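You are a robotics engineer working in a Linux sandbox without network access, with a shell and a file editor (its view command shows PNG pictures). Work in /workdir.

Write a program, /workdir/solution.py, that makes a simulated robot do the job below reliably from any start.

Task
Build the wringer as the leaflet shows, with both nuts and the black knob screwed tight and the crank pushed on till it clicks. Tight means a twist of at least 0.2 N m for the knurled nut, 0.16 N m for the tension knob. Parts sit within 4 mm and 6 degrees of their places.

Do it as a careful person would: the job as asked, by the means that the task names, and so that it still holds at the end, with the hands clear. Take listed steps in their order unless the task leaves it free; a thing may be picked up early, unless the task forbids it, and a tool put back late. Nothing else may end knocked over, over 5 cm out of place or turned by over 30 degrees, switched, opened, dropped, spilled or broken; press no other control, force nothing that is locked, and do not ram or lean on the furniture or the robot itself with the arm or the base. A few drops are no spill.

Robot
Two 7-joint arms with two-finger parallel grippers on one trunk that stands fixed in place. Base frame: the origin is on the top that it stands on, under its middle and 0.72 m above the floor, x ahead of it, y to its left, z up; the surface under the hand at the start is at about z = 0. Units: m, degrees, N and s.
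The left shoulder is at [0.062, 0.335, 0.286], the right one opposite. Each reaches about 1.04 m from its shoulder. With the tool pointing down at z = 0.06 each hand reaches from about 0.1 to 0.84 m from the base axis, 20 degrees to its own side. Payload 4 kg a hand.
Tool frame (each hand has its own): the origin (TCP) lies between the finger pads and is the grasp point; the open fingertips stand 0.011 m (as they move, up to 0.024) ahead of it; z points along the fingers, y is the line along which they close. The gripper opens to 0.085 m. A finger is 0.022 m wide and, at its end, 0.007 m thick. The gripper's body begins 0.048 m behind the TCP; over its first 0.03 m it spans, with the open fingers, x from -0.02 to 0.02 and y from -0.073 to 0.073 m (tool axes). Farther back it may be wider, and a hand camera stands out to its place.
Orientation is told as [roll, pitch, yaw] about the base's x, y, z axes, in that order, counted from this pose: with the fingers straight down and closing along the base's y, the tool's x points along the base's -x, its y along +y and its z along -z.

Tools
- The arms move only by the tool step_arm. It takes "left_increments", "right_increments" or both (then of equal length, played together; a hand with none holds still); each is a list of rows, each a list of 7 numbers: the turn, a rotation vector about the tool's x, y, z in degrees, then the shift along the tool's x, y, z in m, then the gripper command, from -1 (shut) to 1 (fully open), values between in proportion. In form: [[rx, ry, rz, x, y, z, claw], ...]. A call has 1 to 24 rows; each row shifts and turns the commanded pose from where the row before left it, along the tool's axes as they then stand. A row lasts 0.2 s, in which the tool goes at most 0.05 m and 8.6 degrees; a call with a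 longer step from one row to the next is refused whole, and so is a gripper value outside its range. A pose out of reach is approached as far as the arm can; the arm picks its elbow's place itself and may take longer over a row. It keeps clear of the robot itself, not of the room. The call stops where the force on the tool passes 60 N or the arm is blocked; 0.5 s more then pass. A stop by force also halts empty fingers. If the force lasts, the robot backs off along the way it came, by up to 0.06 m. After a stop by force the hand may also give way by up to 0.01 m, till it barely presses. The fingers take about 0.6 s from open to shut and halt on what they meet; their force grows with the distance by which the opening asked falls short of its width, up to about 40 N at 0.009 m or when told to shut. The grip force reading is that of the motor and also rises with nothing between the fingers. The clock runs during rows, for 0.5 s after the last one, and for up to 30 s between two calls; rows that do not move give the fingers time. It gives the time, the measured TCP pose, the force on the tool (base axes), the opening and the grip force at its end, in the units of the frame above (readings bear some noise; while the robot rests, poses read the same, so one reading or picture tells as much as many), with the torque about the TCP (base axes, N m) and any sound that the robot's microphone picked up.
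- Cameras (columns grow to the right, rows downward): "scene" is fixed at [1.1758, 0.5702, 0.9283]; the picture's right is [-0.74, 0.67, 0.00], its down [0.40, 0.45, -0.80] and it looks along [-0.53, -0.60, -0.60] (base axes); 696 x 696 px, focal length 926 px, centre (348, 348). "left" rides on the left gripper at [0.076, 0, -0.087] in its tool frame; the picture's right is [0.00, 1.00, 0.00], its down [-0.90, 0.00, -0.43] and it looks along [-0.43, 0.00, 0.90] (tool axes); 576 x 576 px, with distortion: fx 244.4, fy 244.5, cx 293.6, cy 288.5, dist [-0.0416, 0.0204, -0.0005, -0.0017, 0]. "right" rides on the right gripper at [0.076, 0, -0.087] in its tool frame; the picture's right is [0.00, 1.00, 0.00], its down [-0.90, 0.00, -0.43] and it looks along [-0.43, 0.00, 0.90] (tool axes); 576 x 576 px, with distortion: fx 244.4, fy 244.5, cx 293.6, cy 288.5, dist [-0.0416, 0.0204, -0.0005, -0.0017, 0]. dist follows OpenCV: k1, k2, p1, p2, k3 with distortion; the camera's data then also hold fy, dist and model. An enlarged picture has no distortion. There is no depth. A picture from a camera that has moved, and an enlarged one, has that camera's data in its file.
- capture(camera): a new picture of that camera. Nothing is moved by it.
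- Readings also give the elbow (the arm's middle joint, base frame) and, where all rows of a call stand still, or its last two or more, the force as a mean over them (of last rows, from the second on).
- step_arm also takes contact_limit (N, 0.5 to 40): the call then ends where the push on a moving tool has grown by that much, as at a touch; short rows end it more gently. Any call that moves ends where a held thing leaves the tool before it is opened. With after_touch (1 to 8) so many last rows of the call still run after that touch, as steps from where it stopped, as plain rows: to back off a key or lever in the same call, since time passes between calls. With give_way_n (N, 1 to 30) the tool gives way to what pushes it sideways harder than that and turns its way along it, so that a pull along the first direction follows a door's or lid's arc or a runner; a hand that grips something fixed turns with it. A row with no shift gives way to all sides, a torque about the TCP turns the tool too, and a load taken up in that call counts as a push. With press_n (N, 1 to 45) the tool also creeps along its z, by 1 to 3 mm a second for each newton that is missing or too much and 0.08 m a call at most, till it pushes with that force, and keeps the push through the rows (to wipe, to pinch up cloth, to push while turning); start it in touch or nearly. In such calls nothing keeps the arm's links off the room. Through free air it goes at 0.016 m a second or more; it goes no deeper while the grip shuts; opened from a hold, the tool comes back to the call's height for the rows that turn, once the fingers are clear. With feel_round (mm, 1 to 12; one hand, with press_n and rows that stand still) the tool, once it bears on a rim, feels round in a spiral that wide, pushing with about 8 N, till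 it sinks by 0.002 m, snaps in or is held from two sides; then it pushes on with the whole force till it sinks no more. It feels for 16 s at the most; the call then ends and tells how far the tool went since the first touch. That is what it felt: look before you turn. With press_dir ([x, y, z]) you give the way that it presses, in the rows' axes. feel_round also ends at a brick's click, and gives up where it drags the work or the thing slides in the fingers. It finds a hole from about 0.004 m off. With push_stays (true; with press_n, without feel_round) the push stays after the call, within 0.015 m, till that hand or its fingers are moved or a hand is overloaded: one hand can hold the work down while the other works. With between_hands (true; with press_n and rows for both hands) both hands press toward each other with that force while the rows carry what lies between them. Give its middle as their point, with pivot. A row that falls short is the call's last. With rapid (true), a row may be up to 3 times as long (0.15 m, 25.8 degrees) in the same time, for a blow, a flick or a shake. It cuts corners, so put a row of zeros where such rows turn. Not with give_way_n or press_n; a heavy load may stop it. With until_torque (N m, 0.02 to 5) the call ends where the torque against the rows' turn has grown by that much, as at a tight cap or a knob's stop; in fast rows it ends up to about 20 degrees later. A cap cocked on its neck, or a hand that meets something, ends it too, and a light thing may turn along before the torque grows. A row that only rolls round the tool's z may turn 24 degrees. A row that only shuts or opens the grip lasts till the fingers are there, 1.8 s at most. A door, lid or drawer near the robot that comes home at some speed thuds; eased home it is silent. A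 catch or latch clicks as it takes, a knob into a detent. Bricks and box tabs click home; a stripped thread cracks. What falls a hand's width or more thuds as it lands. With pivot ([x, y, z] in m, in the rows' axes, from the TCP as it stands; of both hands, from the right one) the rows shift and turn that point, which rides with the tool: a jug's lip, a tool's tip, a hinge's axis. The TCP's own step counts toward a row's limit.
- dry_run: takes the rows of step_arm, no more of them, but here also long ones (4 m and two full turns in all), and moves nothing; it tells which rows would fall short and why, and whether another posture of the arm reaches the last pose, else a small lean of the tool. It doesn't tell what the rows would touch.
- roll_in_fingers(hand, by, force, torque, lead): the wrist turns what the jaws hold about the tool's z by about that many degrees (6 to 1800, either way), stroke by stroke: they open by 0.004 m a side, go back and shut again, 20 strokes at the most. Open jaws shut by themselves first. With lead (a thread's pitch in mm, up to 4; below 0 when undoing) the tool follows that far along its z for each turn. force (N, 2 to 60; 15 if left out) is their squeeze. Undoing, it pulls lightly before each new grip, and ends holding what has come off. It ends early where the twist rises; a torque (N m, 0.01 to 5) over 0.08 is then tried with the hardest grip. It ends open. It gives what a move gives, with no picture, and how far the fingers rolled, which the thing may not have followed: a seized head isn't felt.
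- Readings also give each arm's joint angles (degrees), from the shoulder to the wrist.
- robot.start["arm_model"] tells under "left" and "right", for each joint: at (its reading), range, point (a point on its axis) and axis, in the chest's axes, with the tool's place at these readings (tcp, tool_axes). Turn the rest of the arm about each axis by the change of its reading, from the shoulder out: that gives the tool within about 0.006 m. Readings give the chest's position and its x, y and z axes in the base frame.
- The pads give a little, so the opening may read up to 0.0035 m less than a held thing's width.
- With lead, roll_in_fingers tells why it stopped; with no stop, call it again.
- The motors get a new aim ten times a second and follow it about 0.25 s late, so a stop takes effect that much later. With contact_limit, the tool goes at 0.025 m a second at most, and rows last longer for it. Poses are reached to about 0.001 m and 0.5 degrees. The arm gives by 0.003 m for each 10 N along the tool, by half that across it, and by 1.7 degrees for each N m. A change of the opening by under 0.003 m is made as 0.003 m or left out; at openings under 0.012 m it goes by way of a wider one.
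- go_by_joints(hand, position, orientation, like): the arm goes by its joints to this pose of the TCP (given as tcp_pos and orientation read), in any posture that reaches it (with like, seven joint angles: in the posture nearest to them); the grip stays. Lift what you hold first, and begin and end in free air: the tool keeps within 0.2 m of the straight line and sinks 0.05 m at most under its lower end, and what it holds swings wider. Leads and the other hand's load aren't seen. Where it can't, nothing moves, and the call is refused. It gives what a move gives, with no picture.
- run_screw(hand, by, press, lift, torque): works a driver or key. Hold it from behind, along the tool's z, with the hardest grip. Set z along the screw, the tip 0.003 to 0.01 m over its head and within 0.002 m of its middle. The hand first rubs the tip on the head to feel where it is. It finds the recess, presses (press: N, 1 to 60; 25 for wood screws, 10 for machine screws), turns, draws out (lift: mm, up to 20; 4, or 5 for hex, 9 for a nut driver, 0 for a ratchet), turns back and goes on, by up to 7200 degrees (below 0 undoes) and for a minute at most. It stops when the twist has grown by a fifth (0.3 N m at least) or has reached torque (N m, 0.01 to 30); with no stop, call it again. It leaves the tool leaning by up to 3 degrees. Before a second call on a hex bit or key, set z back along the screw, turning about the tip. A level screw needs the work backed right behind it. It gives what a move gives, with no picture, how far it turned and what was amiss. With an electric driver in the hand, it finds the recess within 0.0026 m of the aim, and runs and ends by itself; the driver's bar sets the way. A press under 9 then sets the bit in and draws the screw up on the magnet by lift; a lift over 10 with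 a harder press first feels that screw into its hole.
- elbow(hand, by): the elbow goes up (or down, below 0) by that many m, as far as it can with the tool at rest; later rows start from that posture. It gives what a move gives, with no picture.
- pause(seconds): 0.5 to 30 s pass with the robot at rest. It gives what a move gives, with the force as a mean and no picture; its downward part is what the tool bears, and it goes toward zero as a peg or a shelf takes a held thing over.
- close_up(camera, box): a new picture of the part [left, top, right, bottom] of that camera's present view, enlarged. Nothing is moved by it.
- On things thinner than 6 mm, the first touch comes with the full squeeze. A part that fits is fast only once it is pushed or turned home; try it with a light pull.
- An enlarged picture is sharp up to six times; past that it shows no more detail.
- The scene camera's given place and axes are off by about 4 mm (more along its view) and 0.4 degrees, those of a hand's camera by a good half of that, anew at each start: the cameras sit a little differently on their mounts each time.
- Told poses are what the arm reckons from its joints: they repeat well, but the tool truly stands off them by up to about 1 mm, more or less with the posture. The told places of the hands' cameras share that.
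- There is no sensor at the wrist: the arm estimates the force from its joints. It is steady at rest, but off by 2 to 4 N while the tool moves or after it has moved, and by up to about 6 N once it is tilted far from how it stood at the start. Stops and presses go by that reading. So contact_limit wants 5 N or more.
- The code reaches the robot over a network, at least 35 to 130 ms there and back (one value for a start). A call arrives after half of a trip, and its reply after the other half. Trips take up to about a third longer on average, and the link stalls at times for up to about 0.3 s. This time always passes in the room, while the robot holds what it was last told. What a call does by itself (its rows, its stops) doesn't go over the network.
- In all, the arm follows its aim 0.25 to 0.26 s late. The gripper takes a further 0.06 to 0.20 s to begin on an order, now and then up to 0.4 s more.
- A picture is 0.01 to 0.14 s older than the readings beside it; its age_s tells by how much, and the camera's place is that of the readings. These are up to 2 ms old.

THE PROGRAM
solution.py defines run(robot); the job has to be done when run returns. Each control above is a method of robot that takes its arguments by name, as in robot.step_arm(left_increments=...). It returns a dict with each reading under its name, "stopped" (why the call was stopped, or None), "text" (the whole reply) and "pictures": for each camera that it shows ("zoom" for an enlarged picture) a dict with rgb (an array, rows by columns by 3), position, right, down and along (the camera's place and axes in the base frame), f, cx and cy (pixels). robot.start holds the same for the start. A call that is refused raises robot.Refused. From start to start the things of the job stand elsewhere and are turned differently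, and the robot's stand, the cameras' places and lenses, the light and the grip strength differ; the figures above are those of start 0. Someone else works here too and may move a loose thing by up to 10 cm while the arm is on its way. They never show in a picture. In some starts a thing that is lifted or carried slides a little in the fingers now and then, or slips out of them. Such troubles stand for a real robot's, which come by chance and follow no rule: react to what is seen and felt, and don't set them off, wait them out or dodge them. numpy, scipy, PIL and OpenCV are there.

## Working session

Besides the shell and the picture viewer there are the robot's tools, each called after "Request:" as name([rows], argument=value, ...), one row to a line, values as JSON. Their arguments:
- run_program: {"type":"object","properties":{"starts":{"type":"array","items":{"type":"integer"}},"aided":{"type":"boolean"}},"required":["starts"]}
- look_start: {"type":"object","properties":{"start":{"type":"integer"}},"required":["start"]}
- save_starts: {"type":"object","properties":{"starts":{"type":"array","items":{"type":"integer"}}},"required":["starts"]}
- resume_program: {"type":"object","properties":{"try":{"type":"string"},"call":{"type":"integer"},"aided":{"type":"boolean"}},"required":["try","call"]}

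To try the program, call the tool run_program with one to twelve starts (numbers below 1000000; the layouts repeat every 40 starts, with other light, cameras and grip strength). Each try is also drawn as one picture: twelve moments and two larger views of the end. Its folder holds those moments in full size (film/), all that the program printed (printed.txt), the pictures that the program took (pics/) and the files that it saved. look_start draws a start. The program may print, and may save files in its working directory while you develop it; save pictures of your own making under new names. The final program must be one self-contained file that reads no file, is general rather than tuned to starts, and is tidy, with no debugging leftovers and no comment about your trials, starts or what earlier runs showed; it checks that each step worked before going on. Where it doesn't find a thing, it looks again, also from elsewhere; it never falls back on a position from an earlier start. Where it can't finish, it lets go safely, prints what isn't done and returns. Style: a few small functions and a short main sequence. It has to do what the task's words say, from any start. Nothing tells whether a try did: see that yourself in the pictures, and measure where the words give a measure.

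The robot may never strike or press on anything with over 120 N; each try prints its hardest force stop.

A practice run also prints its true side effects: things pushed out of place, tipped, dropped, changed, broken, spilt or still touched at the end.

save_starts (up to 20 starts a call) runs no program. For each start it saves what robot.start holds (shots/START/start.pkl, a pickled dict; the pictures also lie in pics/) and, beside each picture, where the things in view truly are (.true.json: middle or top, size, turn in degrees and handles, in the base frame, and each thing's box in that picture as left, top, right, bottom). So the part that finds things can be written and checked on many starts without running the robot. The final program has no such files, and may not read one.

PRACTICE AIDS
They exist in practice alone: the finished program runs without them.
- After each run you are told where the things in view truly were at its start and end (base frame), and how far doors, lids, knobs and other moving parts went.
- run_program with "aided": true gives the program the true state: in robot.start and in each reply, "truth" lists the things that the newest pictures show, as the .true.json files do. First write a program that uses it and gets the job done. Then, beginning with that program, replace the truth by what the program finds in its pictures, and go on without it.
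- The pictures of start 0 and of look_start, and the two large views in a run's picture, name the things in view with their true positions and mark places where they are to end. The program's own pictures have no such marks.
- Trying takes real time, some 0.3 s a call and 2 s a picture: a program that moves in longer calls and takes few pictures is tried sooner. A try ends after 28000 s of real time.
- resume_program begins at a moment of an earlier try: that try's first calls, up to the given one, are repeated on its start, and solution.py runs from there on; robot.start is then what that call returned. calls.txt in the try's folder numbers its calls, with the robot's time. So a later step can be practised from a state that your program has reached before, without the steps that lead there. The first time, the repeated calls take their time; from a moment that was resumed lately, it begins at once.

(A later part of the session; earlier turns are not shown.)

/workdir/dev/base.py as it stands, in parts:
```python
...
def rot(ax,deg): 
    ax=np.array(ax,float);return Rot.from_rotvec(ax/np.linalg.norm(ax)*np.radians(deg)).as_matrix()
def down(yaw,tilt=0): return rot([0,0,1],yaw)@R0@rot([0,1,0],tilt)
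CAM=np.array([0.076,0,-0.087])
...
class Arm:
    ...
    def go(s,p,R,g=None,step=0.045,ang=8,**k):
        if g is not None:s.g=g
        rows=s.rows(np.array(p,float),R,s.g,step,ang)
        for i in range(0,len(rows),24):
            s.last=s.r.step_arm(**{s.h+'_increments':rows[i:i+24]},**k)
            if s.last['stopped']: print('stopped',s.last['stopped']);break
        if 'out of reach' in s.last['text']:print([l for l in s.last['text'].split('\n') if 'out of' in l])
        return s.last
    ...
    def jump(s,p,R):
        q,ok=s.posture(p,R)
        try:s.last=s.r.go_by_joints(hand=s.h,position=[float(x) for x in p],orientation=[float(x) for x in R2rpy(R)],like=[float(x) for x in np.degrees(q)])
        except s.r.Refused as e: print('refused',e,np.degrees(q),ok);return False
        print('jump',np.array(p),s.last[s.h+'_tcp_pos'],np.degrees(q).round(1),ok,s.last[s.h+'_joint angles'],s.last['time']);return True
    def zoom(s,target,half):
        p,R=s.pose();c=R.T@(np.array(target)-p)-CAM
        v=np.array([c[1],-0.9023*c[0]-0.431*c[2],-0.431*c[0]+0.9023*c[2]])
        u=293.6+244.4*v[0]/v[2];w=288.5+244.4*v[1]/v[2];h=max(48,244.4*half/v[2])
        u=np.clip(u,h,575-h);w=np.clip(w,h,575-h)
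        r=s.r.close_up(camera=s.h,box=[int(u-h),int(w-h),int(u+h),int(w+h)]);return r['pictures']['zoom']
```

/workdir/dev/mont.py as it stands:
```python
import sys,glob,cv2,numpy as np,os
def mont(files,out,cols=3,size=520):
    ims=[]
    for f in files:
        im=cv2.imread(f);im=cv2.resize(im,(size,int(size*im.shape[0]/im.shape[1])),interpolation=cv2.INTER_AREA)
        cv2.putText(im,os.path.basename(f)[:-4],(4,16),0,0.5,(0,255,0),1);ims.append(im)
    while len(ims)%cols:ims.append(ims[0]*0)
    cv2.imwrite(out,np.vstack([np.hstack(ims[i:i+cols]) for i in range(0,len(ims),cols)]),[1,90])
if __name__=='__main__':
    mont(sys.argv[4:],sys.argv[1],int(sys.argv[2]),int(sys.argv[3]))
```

View /workdir/pics/m1.jpg

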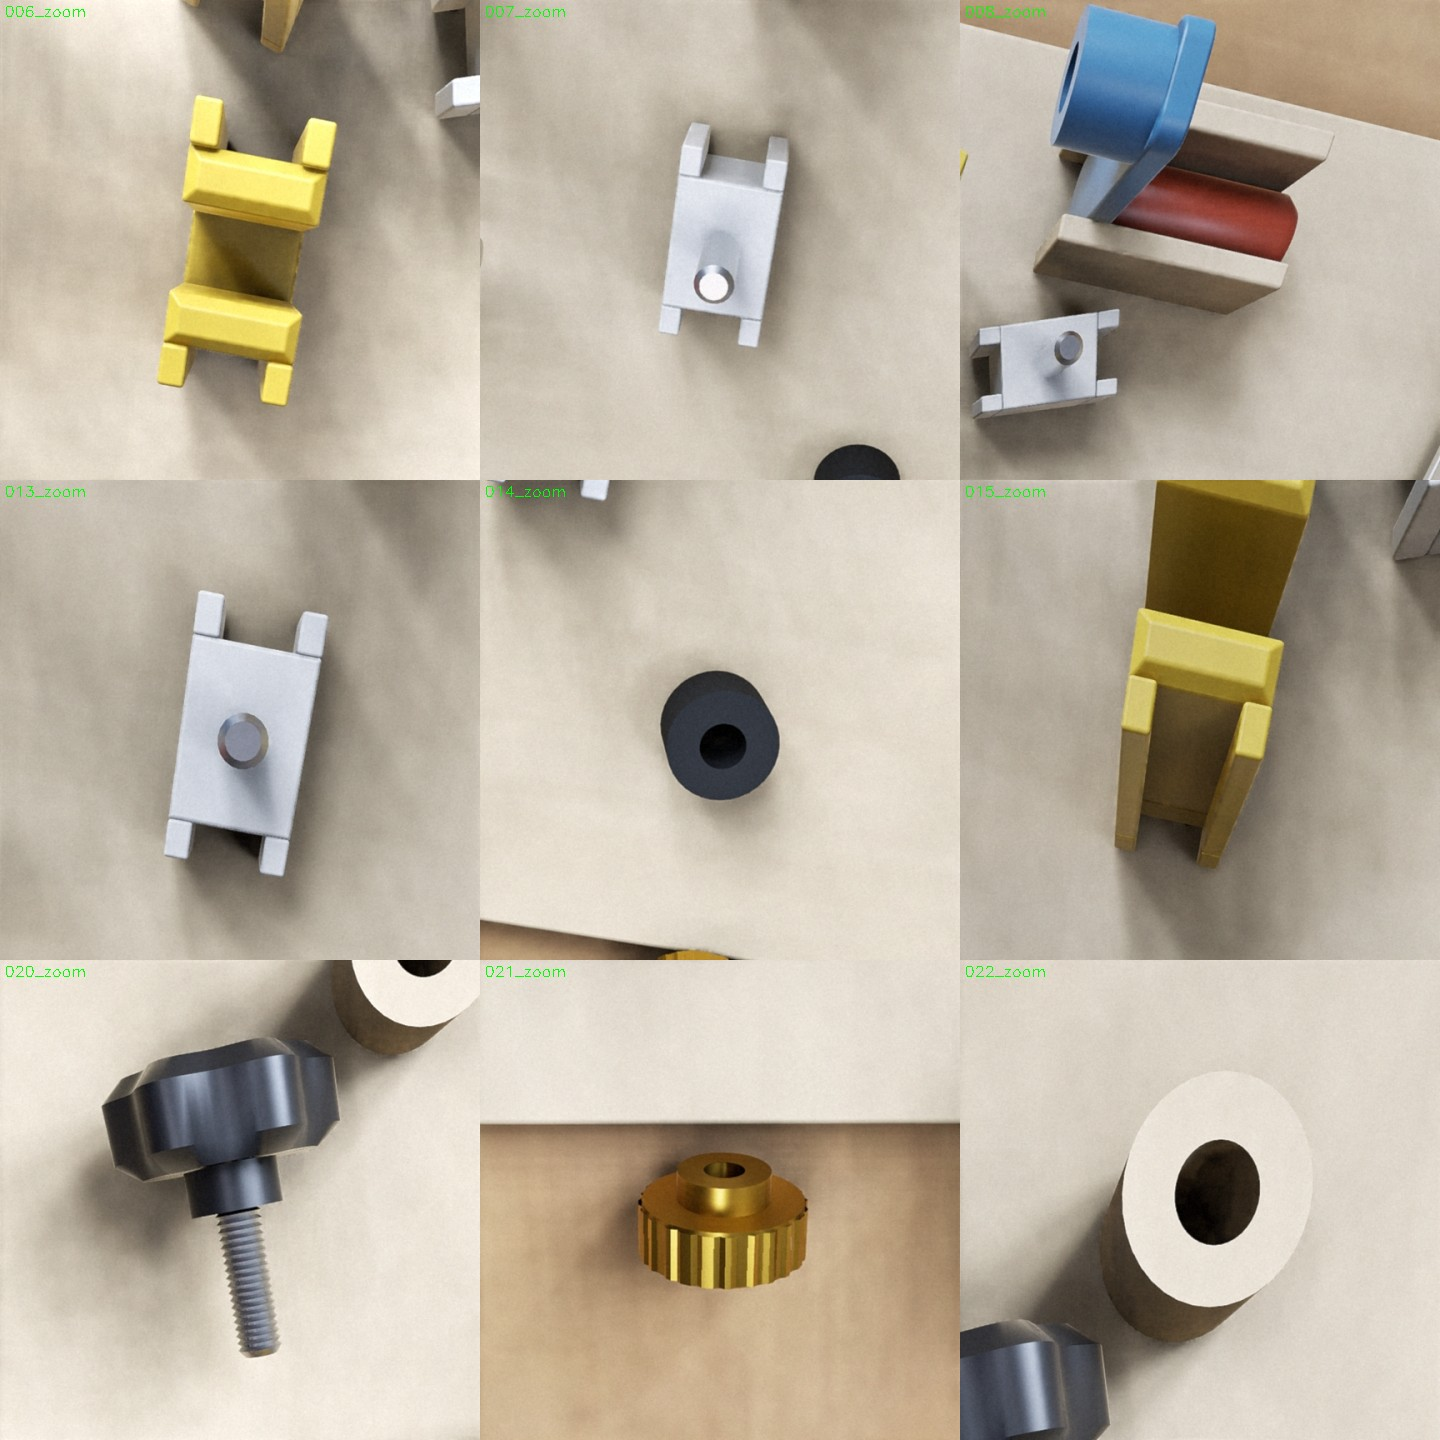

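View /workdir/pics/m2.jpg

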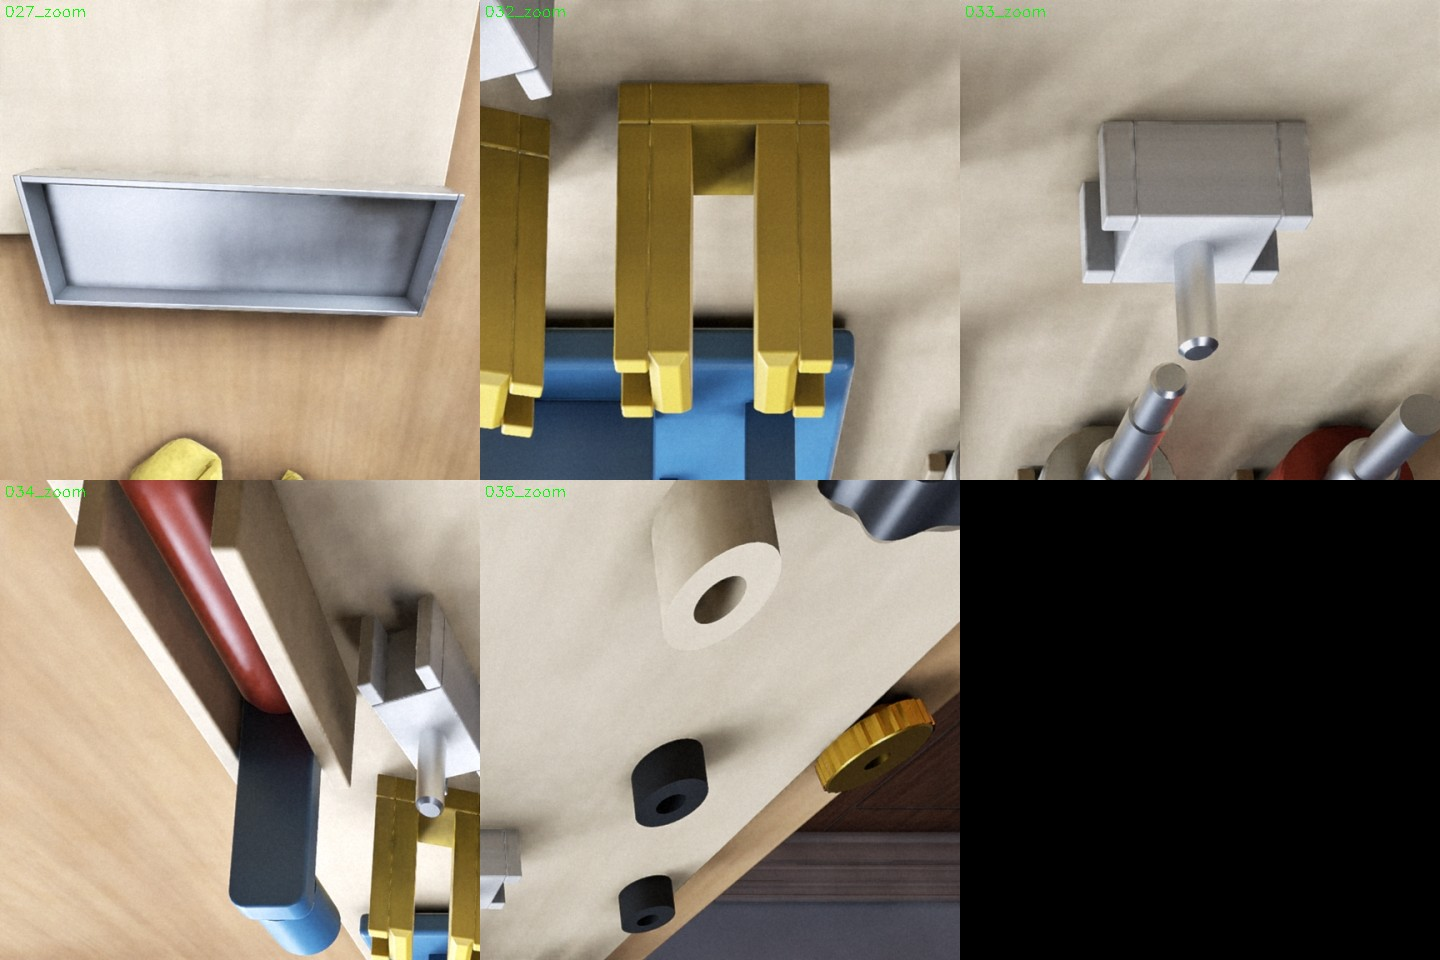

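View /workdir/pics/m3.jpg

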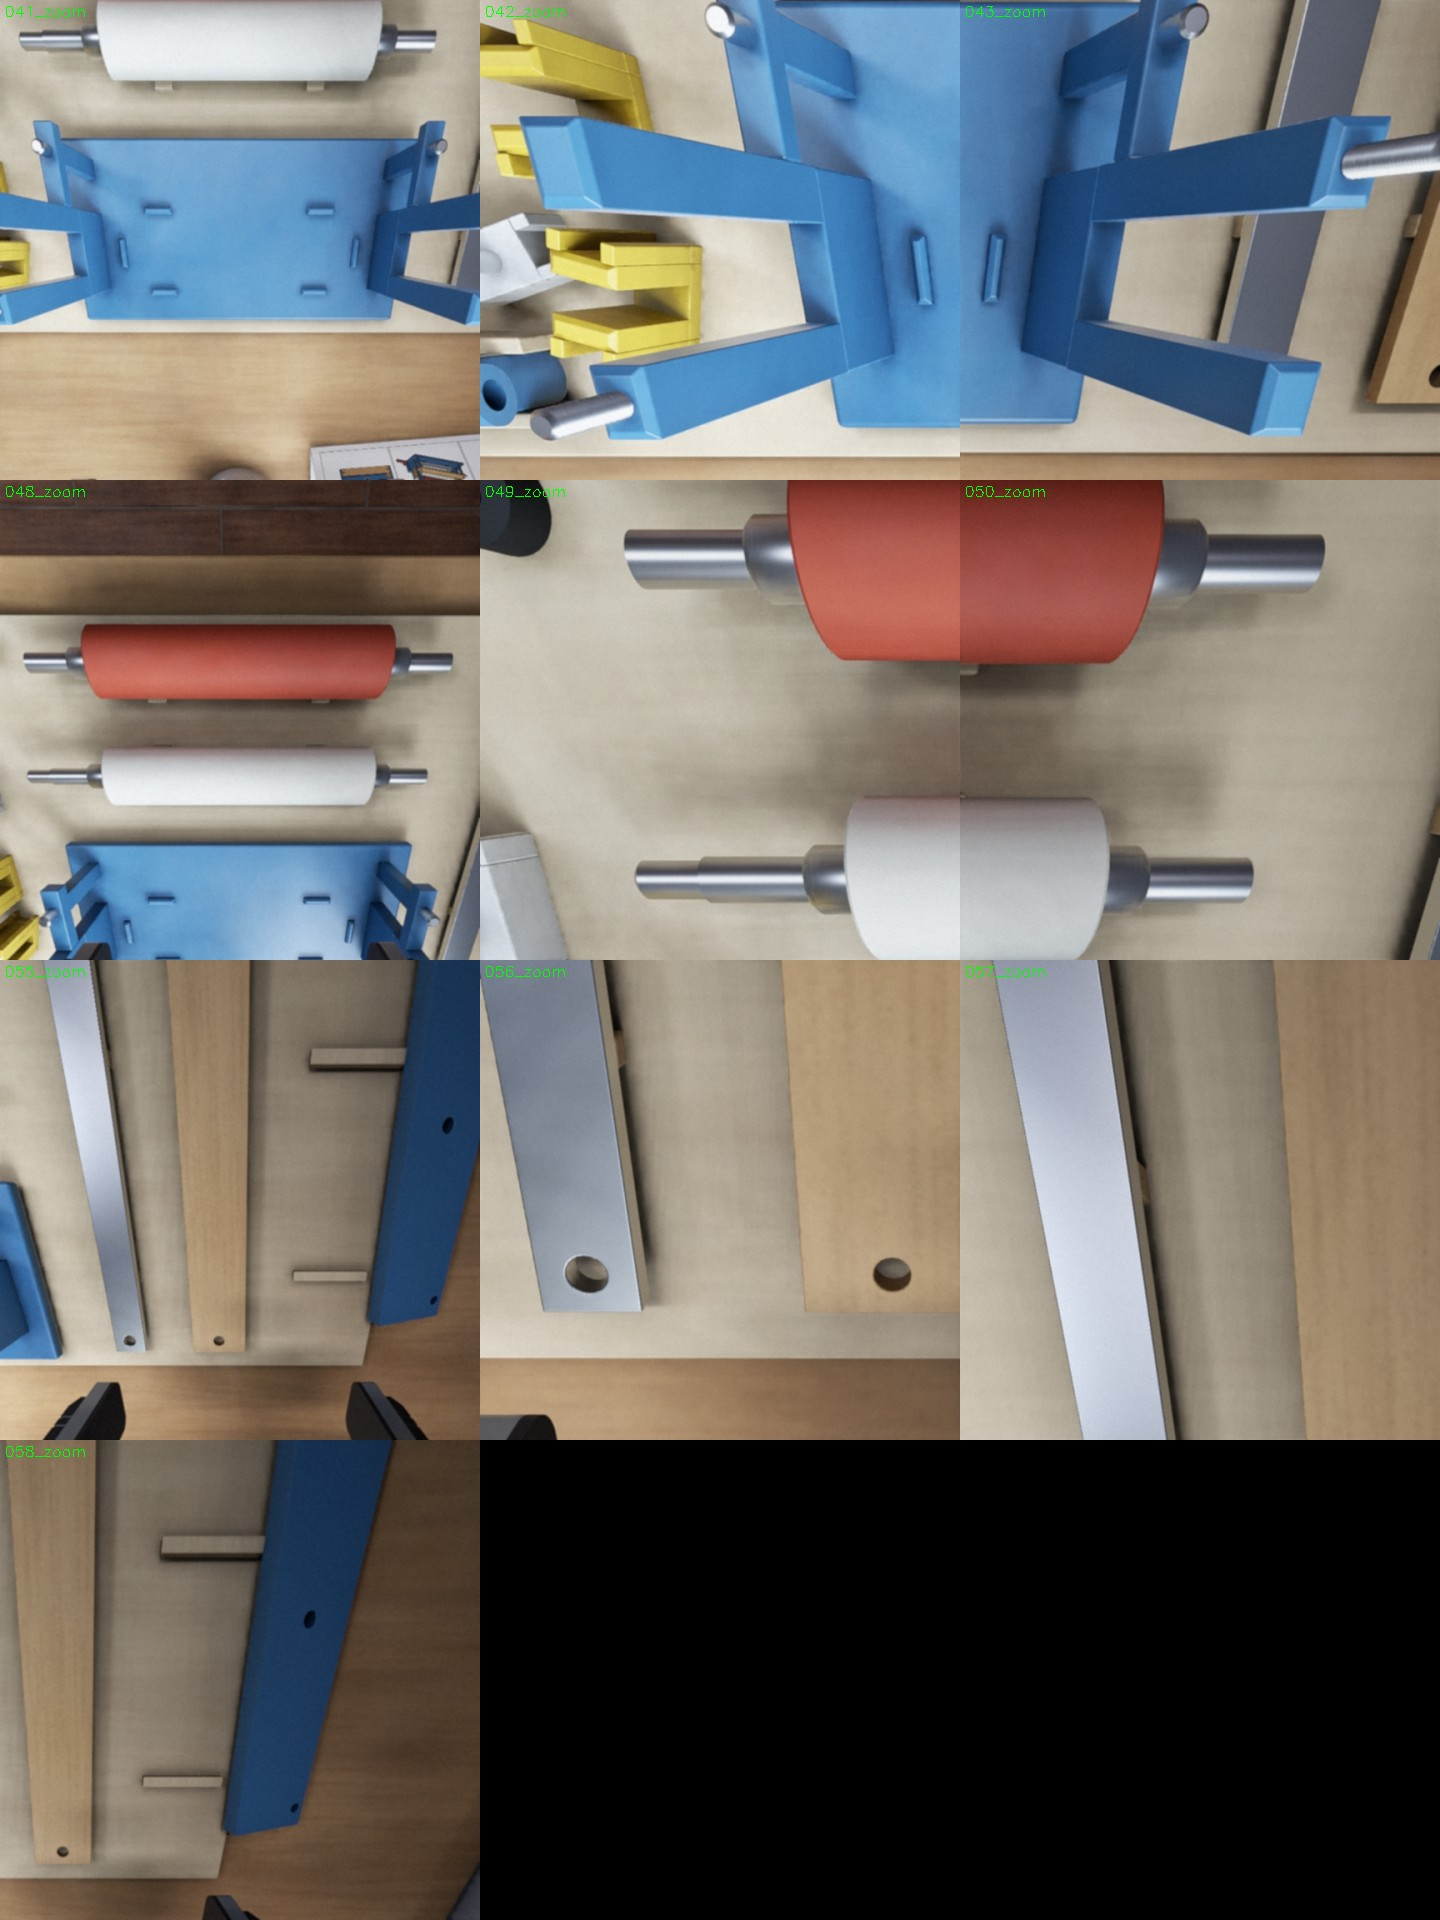

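```bash
cd /workdir; cat dev/base.py > solution.py; cat >> solution.py <<'E'
def aim(cam,target,up=(0,0,1)):
    a=np.array(target,float)-cam;a/=np.linalg.norm(a)
    z=a;y=np.cross(z,-np.array(up,float));y/=np.linalg.norm(y);x=np.cross(y,z)
    T=np.c_[x,y,z]
    if T[2,0]<0:T=T@rot([0,0,1],180)
    return np.array(cam)-T@CAM,T
def run(robot):
    L=Arm(robot,'left');R=Arm(robot,'right')
    def view(A,cam,target,shots):
        p,T=aim(np.array(cam),target)
        if A.jump(p,T):
            for t,h in shots:A.zoom(t,h)
    L.jump([0.4,0.3,0.35],down(180))
    R.jump([0.4,-0.15,0.33],down(180))
    G=np.array([0.4,-0.15,0.45])
    view(L,[0.4,0.25,0.5],G,[(G,0.17),(G+[0,0,0.15],0.17)])
    R.go([0.4,-0.15,0.33],down(-90-1));L.zoom(G,0.17);L.zoom(G-[0,0,0.07],0.09)
    R.go([0.4,-0.15,0.33],down(-90-1),g=-0.5);R.go([0.4,-0.15,0.33],down(-90-1),g=-0.5);print(R.last['right_grip_width']);L.zoom(G-[0,0,0.07],0.09)
    robot.capture(camera='right')
    R.go([0.4,-0.15,0.33],down(-1));L.zoom(G-[0,0,0.07],0.09);L.zoom(G+[0,0,0.05],0.17)
    R.jump([0.3,-0.6,0.4],down(180))
    F=np.array([0.36,-0.33,0])
    view(L,[0.36,0.1,0.3],F+[0,0.12,0.12],[(F+[0,0.12,0.12],0.12),(F+[0,-0.12,0.12],0.12),([0.311,-0.044,0.049],0.06),([0.53,-0.2,0.03],0.06)])
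    view(L,[0.55,0.0,0.3],F+[0,0.12,0.12],[(F+[0,0.12,0.12],0.12),(F+[0,-0.12,0.12],0.12),([0.311,-0.044,0.049],0.06),([0.49,-0.2,0.03],0.04)])
    L.jump([0.4,0.3,0.35],down(180))
    view(R,[0.3,-0.35,0.42],[0.311,-0.044,0.049],[([0.311,-0.044,0.049],0.06)])
    for yaw,c in((180,[0.47,-0.33,0.42]),(-90,[0.36,-0.4,0.42]),(90,[0.36,-0.25,0.42]),(-10,[0.30,-0.33,0.42])):
        T=down(yaw);R.jump(np.array(c)-T@CAM,T);R.zoom(F+[0,0,0.1],0.2);R.zoom(F+[0,0.12,0.12],0.07);R.zoom(F+[0,-0.12,0.12],0.07)
    T=down(180);R.jump(np.array([0.55,-0.62,0.35])-T@CAM,T);robot.capture(camera='right');R.zoom([0.435,-0.6,0.02],0.16);R.zoom([0.468,-0.776,0.015],0.16)
E
```

```text
(no output)
```

Request:
run_program(starts=[0])

```text
start 0: the program ran to its end; ended at 110 s after 49 calls; force stops 0; side effects: none; picture: runs/006_start0/film.png
truly, at the start (base frame, m): drip pan middle [0.379, 0.106, 0.02], turned -2.0 degrees; drive roller middle [0.491, -0.321, 0.03], turned 180.0 degrees; pressure roller middle [0.564, -0.33, 0.03], turned 180.0 degrees; bearing fork middle [0.4, -0.115, 0.039], turned 90.0 degrees; pressure block middle [0.48, -0.12, 0.032], turned 90.0 degrees; rubber buffer middle [0.578, -0.148, 0.017], turned 39.0 degrees; bearing fork middle [0.341, -0.119, 0.039], turned -105.0 degrees; pressure block middle [0.353, -0.065, 0.032], turned 17.0 degrees; rubber buffer middle [0.542, -0.078, 0.017], turned -110.0 degrees; pressure bar middle [0.435, -0.545, 0.021], turned 180.0 degrees; bridge plate middle [0.468, -0.776, 0.015], turned -177.0 degrees; feed board middle [0.435, -0.623, 0.021], turned 180.0 degrees; knurled nut middle [0.541, 0.113, 0.013], turned -2.0 degrees; knurled nut middle [0.607, -0.069, 0.009], turned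 33.0 degrees; tension knob middle [0.53, 0.032, 0.027], turned 97.0 degrees; crank middle [0.311, -0.044, 0.049], turned -180.0 degrees
truly, at the end (base frame, m): drip pan middle [0.379, 0.106, 0.02], turned -2.0 degrees; drive roller middle [0.491, -0.321, 0.03], turned 180.0 degrees; pressure roller middle [0.564, -0.33, 0.03], turned 180.0 degrees; bearing fork middle [0.4, -0.115, 0.039], turned 90.0 degrees; pressure block middle [0.48, -0.12, 0.032], turned 90.0 degrees; rubber buffer middle [0.578, -0.148, 0.017], turned 39.0 degrees; bearing fork middle [0.341, -0.119, 0.039], turned -105.0 degrees; pressure block middle [0.353, -0.065, 0.032], turned 17.0 degrees; rubber buffer middle [0.542, -0.078, 0.017], turned -110.0 degrees; pressure bar middle [0.435, -0.545, 0.021], turned 180.0 degrees; bridge plate middle [0.468, -0.776, 0.015], turned -177.0 degrees; feed board middle [0.435, -0.623, 0.021], turned 180.0 degrees; knurled nut middle [0.541, 0.113, 0.013], turned -2.0 degrees; knurled nut middle [0.607, -0.069, 0.009], turned 33.0 degrees; tension knob middle [0.53, 0.032, 0.027], turned 97.0 degrees; crank middle [0.311, -0.044, 0.049], turned -180.0 degrees
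jump [0.4  0.3  0.35] [0.4001, 0.2999, 0.3501] [ 4.8  4.1  0.  94.3 -0.  81.6 -4.8] True [7.3, 4.1, 2.5, 94.3, 0.0, 81.6, -4.8] 8.0
jump [ 0.4  -0.15  0.33] [0.4002, -0.1506, 0.3297] [ 27.7  10.4   0.   90.6   0.   79.  -27.7] True [28.6, 10.4, 1.2, 90.7, -0.3, 79.0, -27.1] 16.8
jump [0.4    0.1731 0.4138] [0.4, 0.173, 0.4139] [-24.   21.3   0.  114.6 -67.5 101.1 139.7] True [-25.9, 21.5, -2.5, 114.6, -67.2, 100.3, 139.3] 24.8
0.0217
jump [ 0.3 -0.6  0.4] [0.2997, -0.6005, 0.4001] [-48.6   6.4   0.   82.6   0.   91.   48.6] True [-45.9, 6.3, 3.2, 82.7, -0.4, 91.0, 49.2] 38.8
jump [0.36   0.0629 0.1906] [0.3594, 0.063, 0.1904] [ -0.3  30.5   0.  133.6 -80.7  61.2 161.8] True [-1.1, 30.6, -0.9, 133.7, -80.7, 60.7, 161.9] 41.5
jump [ 0.5281 -0.0242  0.1892] [0.5282, -0.0246, 0.1887] [ 13.9  62.7   0.   50.5 -48.8  99.  124.9] True [14.8, 62.7, 2.2, 50.4, -50.4, 99.7, 125.3] 46.2
jump [0.4  0.3  0.35] [0.4002, 0.2998, 0.3496] [ 4.8  4.1  0.  94.3 -0.  81.6 -4.8] True [7.5, 4.1, 2.9, 94.4, -0.2, 81.5, -4.3] 53.7
jump [ 0.2999 -0.3532  0.3045] [0.2999, -0.3535, 0.3046] [-43.6   6.8   0.  113.9 -28.5  88.2 139.9] True [-44.5, 6.9, -1.0, 113.7, -28.3, 88.3, 139.7] 59.0
jump [ 0.394 -0.33   0.333] [0.3937, -0.3302, 0.3334] [-0.3  3.6  0.  98.1  0.  78.4  0.3] True [-5.5, 3.6, -5.2, 97.9, 0.0, 78.5, 0.2] 66.8
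jump [ 0.36  -0.476  0.333] [0.3602, -0.4761, 0.3333] [-26.2   3.5   0.   98.1   0.   78.4 116.2] True [-23.7, 3.6, 2.9, 98.0, -0.5, 78.6, 116.5] 73.6
jump [ 0.36  -0.174  0.333] [0.36, -0.1744, 0.3328] [  27.2    4.1    0.    97.5   -0.    78.4 -117.2] True [23.2, 4.3, -4.6, 97.3, 0.5, 78.5, -117.9] 86.2
jump [ 0.3748 -0.3432  0.333 ] [0.3746, -0.3429, 0.3335] [ -2.6   1.    0.  100.8   0.   78.2 172.6] True [-2.4, 1.0, 0.3, 100.7, 0.0, 78.4, 172.5] 101.6
jump [ 0.474 -0.62   0.263] [0.4742, -0.6206, 0.2628] [-35.2  28.7   0.   76.5  -0.   74.8  35.2] True [-34.7, 28.9, 0.6, 76.2, -0.1, 75.1, 35.5] 109.4
```

```bash
cd /workdir; D=$(ls -d runs/*_start0|tail -1); echo $D; ls $D/pics/*.png | xargs -n1 basename| tr '\n' ' '; F=($D/pics/*zoom.png); python3 dev/mont.py pics/m1.jpg 4 400 ${F[@]:0:16}
```

```text
runs/006_start0
000_left.png 000_right.png 000_scene.png 007_zoom.png 008_zoom.png 010_zoom.png 011_zoom.png 015_zoom.png 016_right.png 018_zoom.png 019_zoom.png 023_zoom.png 024_zoom.png 025_zoom.png 026_zoom.png 029_zoom.png 030_zoom.png 031_zoom.png 032_zoom.png 037_zoom.png 040_zoom.png 041_zoom.png 042_zoom.png 045_zoom.png 046_zoom.png 047_zoom.png 050_zoom.png 051_zoom.png 052_zoom.png 055_zoom.png 056_zoom.png 057_zoom.png 060_right.png 061_zoom.png 062_zoom.png 
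```

View /workdir/pics/m1.jpg

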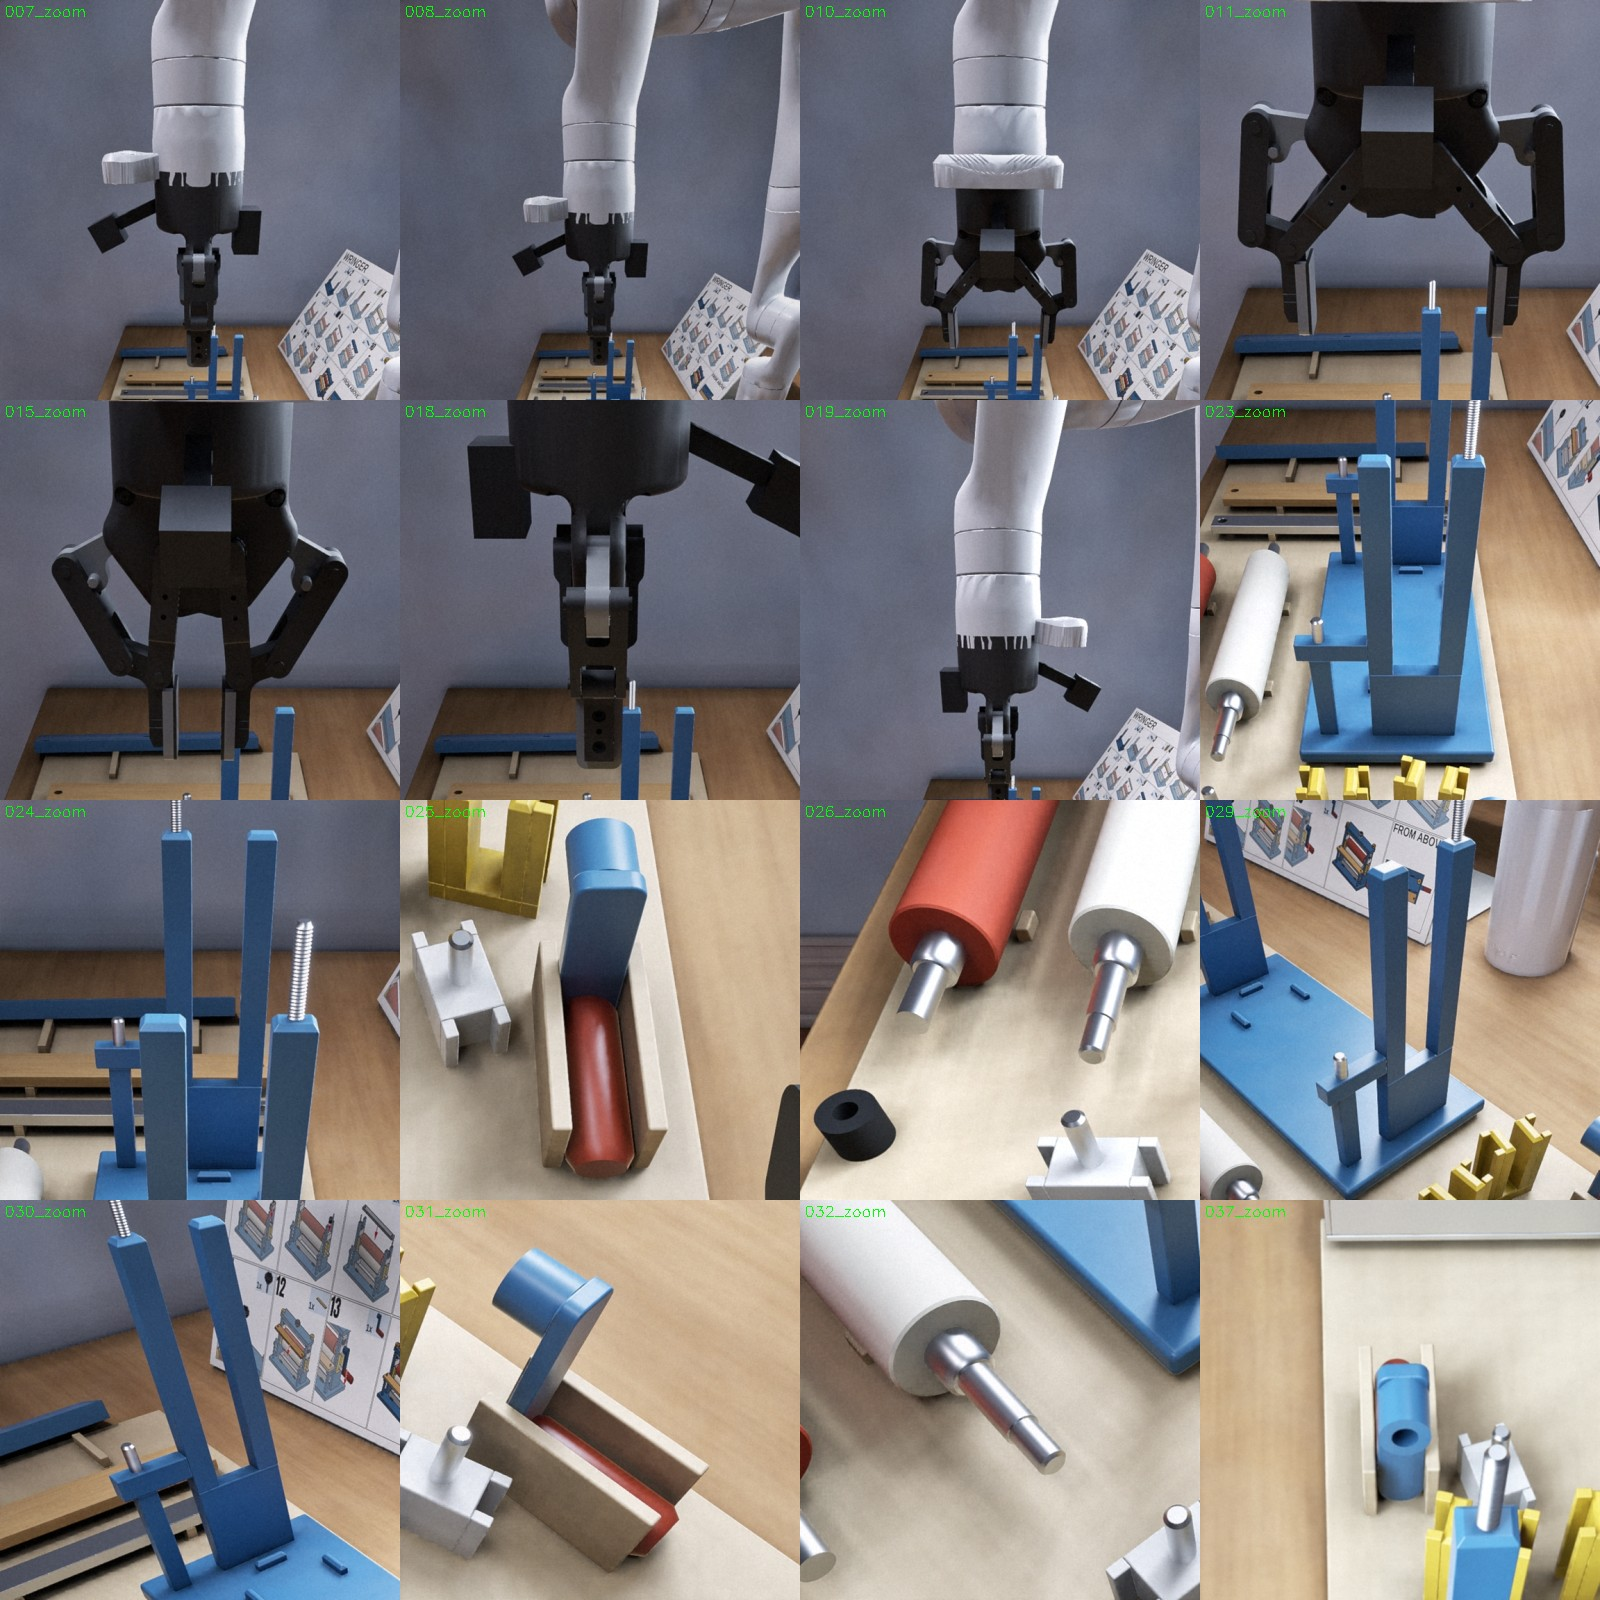

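```bash
cd /workdir; cat > dev/meas.py <<'E'
import json,numpy as np,cv2
np.set_printoptions(precision=1,suppress=True,linewidth=150)
def load(run,n,kind='zoom'):
    import glob
    f=glob.glob(f'/workdir/runs/{run:03d}_*/pics/{n:03d}_{kind}.png')[0]
    d=json.load(open(f[:-3]+'json'));d['rgb']=cv2.imread(f)[:,:,::-1].copy();return d
def ray(d,u,v):
    r=np.array(d['right'])*(u-d['cx'])/d['f']+np.array(d['down'])*(v-d['cy'])/d['f']+np.array(d['along']);return np.array(d['position']),r/np.linalg.norm(r)
def tri(*obs):
    A=0;b=0
    for d,u,v in obs:
        o,r=ray(d,u,v);M=np.eye(3)-np.outer(r,r);A=A+M;b=b+M@o
    return np.linalg.solve(A,b)
def hit(d,u,v,ax,val):
    o,r=ray(d,u,v);return o+r*(val-o[ax])/r[ax]
E
python3 - <<'E'
import sys;sys.path.insert(0,'dev')
from meas import *
a=load(5,42);b=load(6,29);c=load(6,23);s=1.2;t=1.44
F=np.array([.36,-.33,0])
def P(n,p,o=F):print(n,(p-o)*1000)
P('post',tri((a,75*s,160*s),(b,188*t,68*t),(c,175*t,58*t)))
P('studbase',tri((a,145*s,405*s),(b,257*t,42*t),(c,268*t,57*t)))
P('peg',tri((a,238*s,18*s),(b,140*t,257*t),(c,116*t,220*t)))
P('plate++',tri((b,152*t,388*t),(c,100*t,352*t)))
P('plate-+',tri((b,285*t,298*t),(c,294*t,352*t)))
P('cheek top+',tri((b,188*t,291*t),(c,171*t,276*t)))
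P('cheek top-',tri((b,252*t,259*t),(c,259*t,276*t)))
P('arm end',tri((b,128*t,295*t),(c,95*t,242*t)))
for n,u,v in [('post in',190,70),('post out',158,70),('p2in',251,70),('p2out',285,70),('armtop',95,242),('armbot',96,260),('leg1',115,262),('leg2',133,262),('legfoot',121,333),('peg l',110,235),('peg r',124,235)]:P(n,hit(c,u*t,v*t,1,-.33+.131))
d=load(6,24);P('studtip',hit(d,305*t,122*t,1,-.33+.124))
e=load(5,41)
for u,v in[(145,210),(172,210),(152,291),(177,291),(122,240),(125,268),(307,210),(334,210),(354,240)]:P('rib',hit(e,u*s,v*s,2,0.025))
print('crank');C=np.array([.311,-.044,.049]);g=load(6,31);h=load(6,25);i=load(5,8)
for n,u,v in [('hub top face',135,50),('hub bot face',95,100),('arm top',200,80),('arm top out',213,95),('arm in',185,92),('handle end',270,325),('handle root',135,218)]:P(n,hit(g,u*t,v*t,0,.311),C)
for n,u,v in [('wall',72,232),('wall',240,330),('wall2',308,265),('wallfoot',225,372)]:P(n,hit(g,u*t,v*t,2,.039),C)
print('grip');G=np.array([.4,-.15,.33]);k=load(6,7)
for n,u,v in [('cam',88,232),('cam',102,254),('cam',130,240),('cam',112,212),('vis',102,153),('vis',104,183),('box',261,210),('box',260,254),('base',158,228),('base',236,232),('wrist',152,100),('wrist',247,100),('tip',188,365),('tip',208,365)]:P(n,hit(k,u*t,v*t,1,-.15),G)
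k=load(6,11)
for n,u,v in [('out',40,245),('out',42,110),('foll',80,300),('pad',97,333),('padin',113,333),('padtop',113,265),('palm',200,215),('base',110,40),('hip',105,130)]:P(n,hit(k,u*t,v*t,1,-.15),G)
k=load(6,15)
for n,u,v in [('out',50,170),('out',105,265),('foll',148,290),('foll',149,340),('pad',162,358),('padin',177,358),('padtop',177,278)]:P(n,hit(k,u*t,v*t,1,-.15),G)
k=load(6,10)
for n,u,v in [('vis',133,170),('vis',263,170)]:P(n,hit(k,u*t,v*t,1,-.15+.06),G)
for n,u,v in [('cam',181,245),('cam',216,245)]:P(n,hit(k,u*t,v*t,1,-.15+.09),G)
k=load(6,18)
for n,u,v in [('kn',153,140),('kn',245,140),('link',168,200),('link',228,200),('foll',176,330),('foll',222,330)]:P(n,hit(k,u*t,v*t,1,-.15+.03),G)
E
```

```text
post [ 13.9 128.6 197.4]
studbase [-32.3 128.2 197. ]
peg [ 53.4 128.3 113.6]
plate++ [ 71.8 151.4  26.4]
plate-+ [-69.9 147.2  21.3]
cheek top+ [ 19.7 130.5  72.5]
cheek top- [-38.8 133.1  72. ]
arm end [ 67.  130.6  97.5]
post in [  4.1 131.  193.2]
post out [ 19.7 131.  193.2]
p2in [-25.6 131.  193.2]
p2out [-42.1 131.  193.2]
armtop [ 65.9 131.  100.2]
armbot [ 67.4 131.   87.2]
leg1 [ 55.2 131.   85.7]
leg2 [ 43.4 131.   85.7]
legfoot [ 59.1 131.   24.3]
peg l [ 55.7 131.  105.1]
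peg r [ 47.  131.  105.1]
studtip [-34.8 124.  222.1]
rib [26.5 84.1 25. ]
rib [26.6 60.5 25. ]
rib [-40.5  84.6  25. ]
rib [-40.5  60.8  25. ]
rib [  3.  107.3  25. ]
rib [-20.4 107.6  25. ]
rib [ 26.8 -57.1  25. ]
rib [ 26.8 -80.6  25. ]
rib [   3.4 -101.2   25. ]
crank
hub top face [  0.  -37.5  38.6]
hub bot face [  0.  -42.5  13.3]
arm top [  0.  -16.3  42.1]
arm top out [  0.  -11.   40.1]
arm in [  0.  -18.4  35.6]
handle end [  0.   41.7 -24.3]
handle root [  0.  -12.5 -20.6]
wall [ 29.4 -20.5 -10. ]
wall [ 20.8  36.7 -10. ]
wall2 [-16.3  37.8 -10. ]
wallfoot [ 36.8  41.9 -10. ]
grip
cam [99.3  0.  96.8]
cam [89.1  0.  77.8]
cam [62.2  0.  90. ]
cam [ 75.9   0.  113.4]
vis [ 79.2   0.  157.8]
vis [ 80.2   0.  135.9]
box [-54.7   0.  115. ]
box [-56.7   0.   77.8]
base [ 36.2   0.  100.2]
base [-33.7   0.   96.9]
wrist [ 36.    0.  193.1]
wrist [-37.7   0.  193.1]
tip [ 11.4  -0.  -36.8]
tip [-10.    0.  -36.8]
out [75.6 -0.  29.1]
out [68.7 -0.  89.5]
foll [58.8 -0.   1.5]
pad [ 51.6  -0.  -16.1]
padin [ 43.6  -0.  -16.1]
padtop [41.7 -0.  19.3]
palm [ 0.2 -0.  43.5]
base [ 37.6  -0.  117.3]
hip [41.9 -0.  81.2]
out [67.6 -0.  63.9]
out [45.5 -0.  19.3]
foll [25.4 -0.   6.7]
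foll [ 25.8  -0.  -19.9]
pad [ 19.5  -0.  -29.9]
padin [ 11.9  -0.  -29.9]
padtop [11.3 -0.  12.8]
vis [ 46.2  60.  149.1]
vis [-46.2  60.  149.2]
cam [ 12.   90.  104.5]
cam [-12.7  90.  104.5]
kn [19.3 30.  83.8]
kn [-18.3  30.   83.9]
link [13.6 30.  59.3]
link [-11.8  30.   59.3]
foll [11.2 30.  -0.7]
foll [-10.   30.   -0.7]
```

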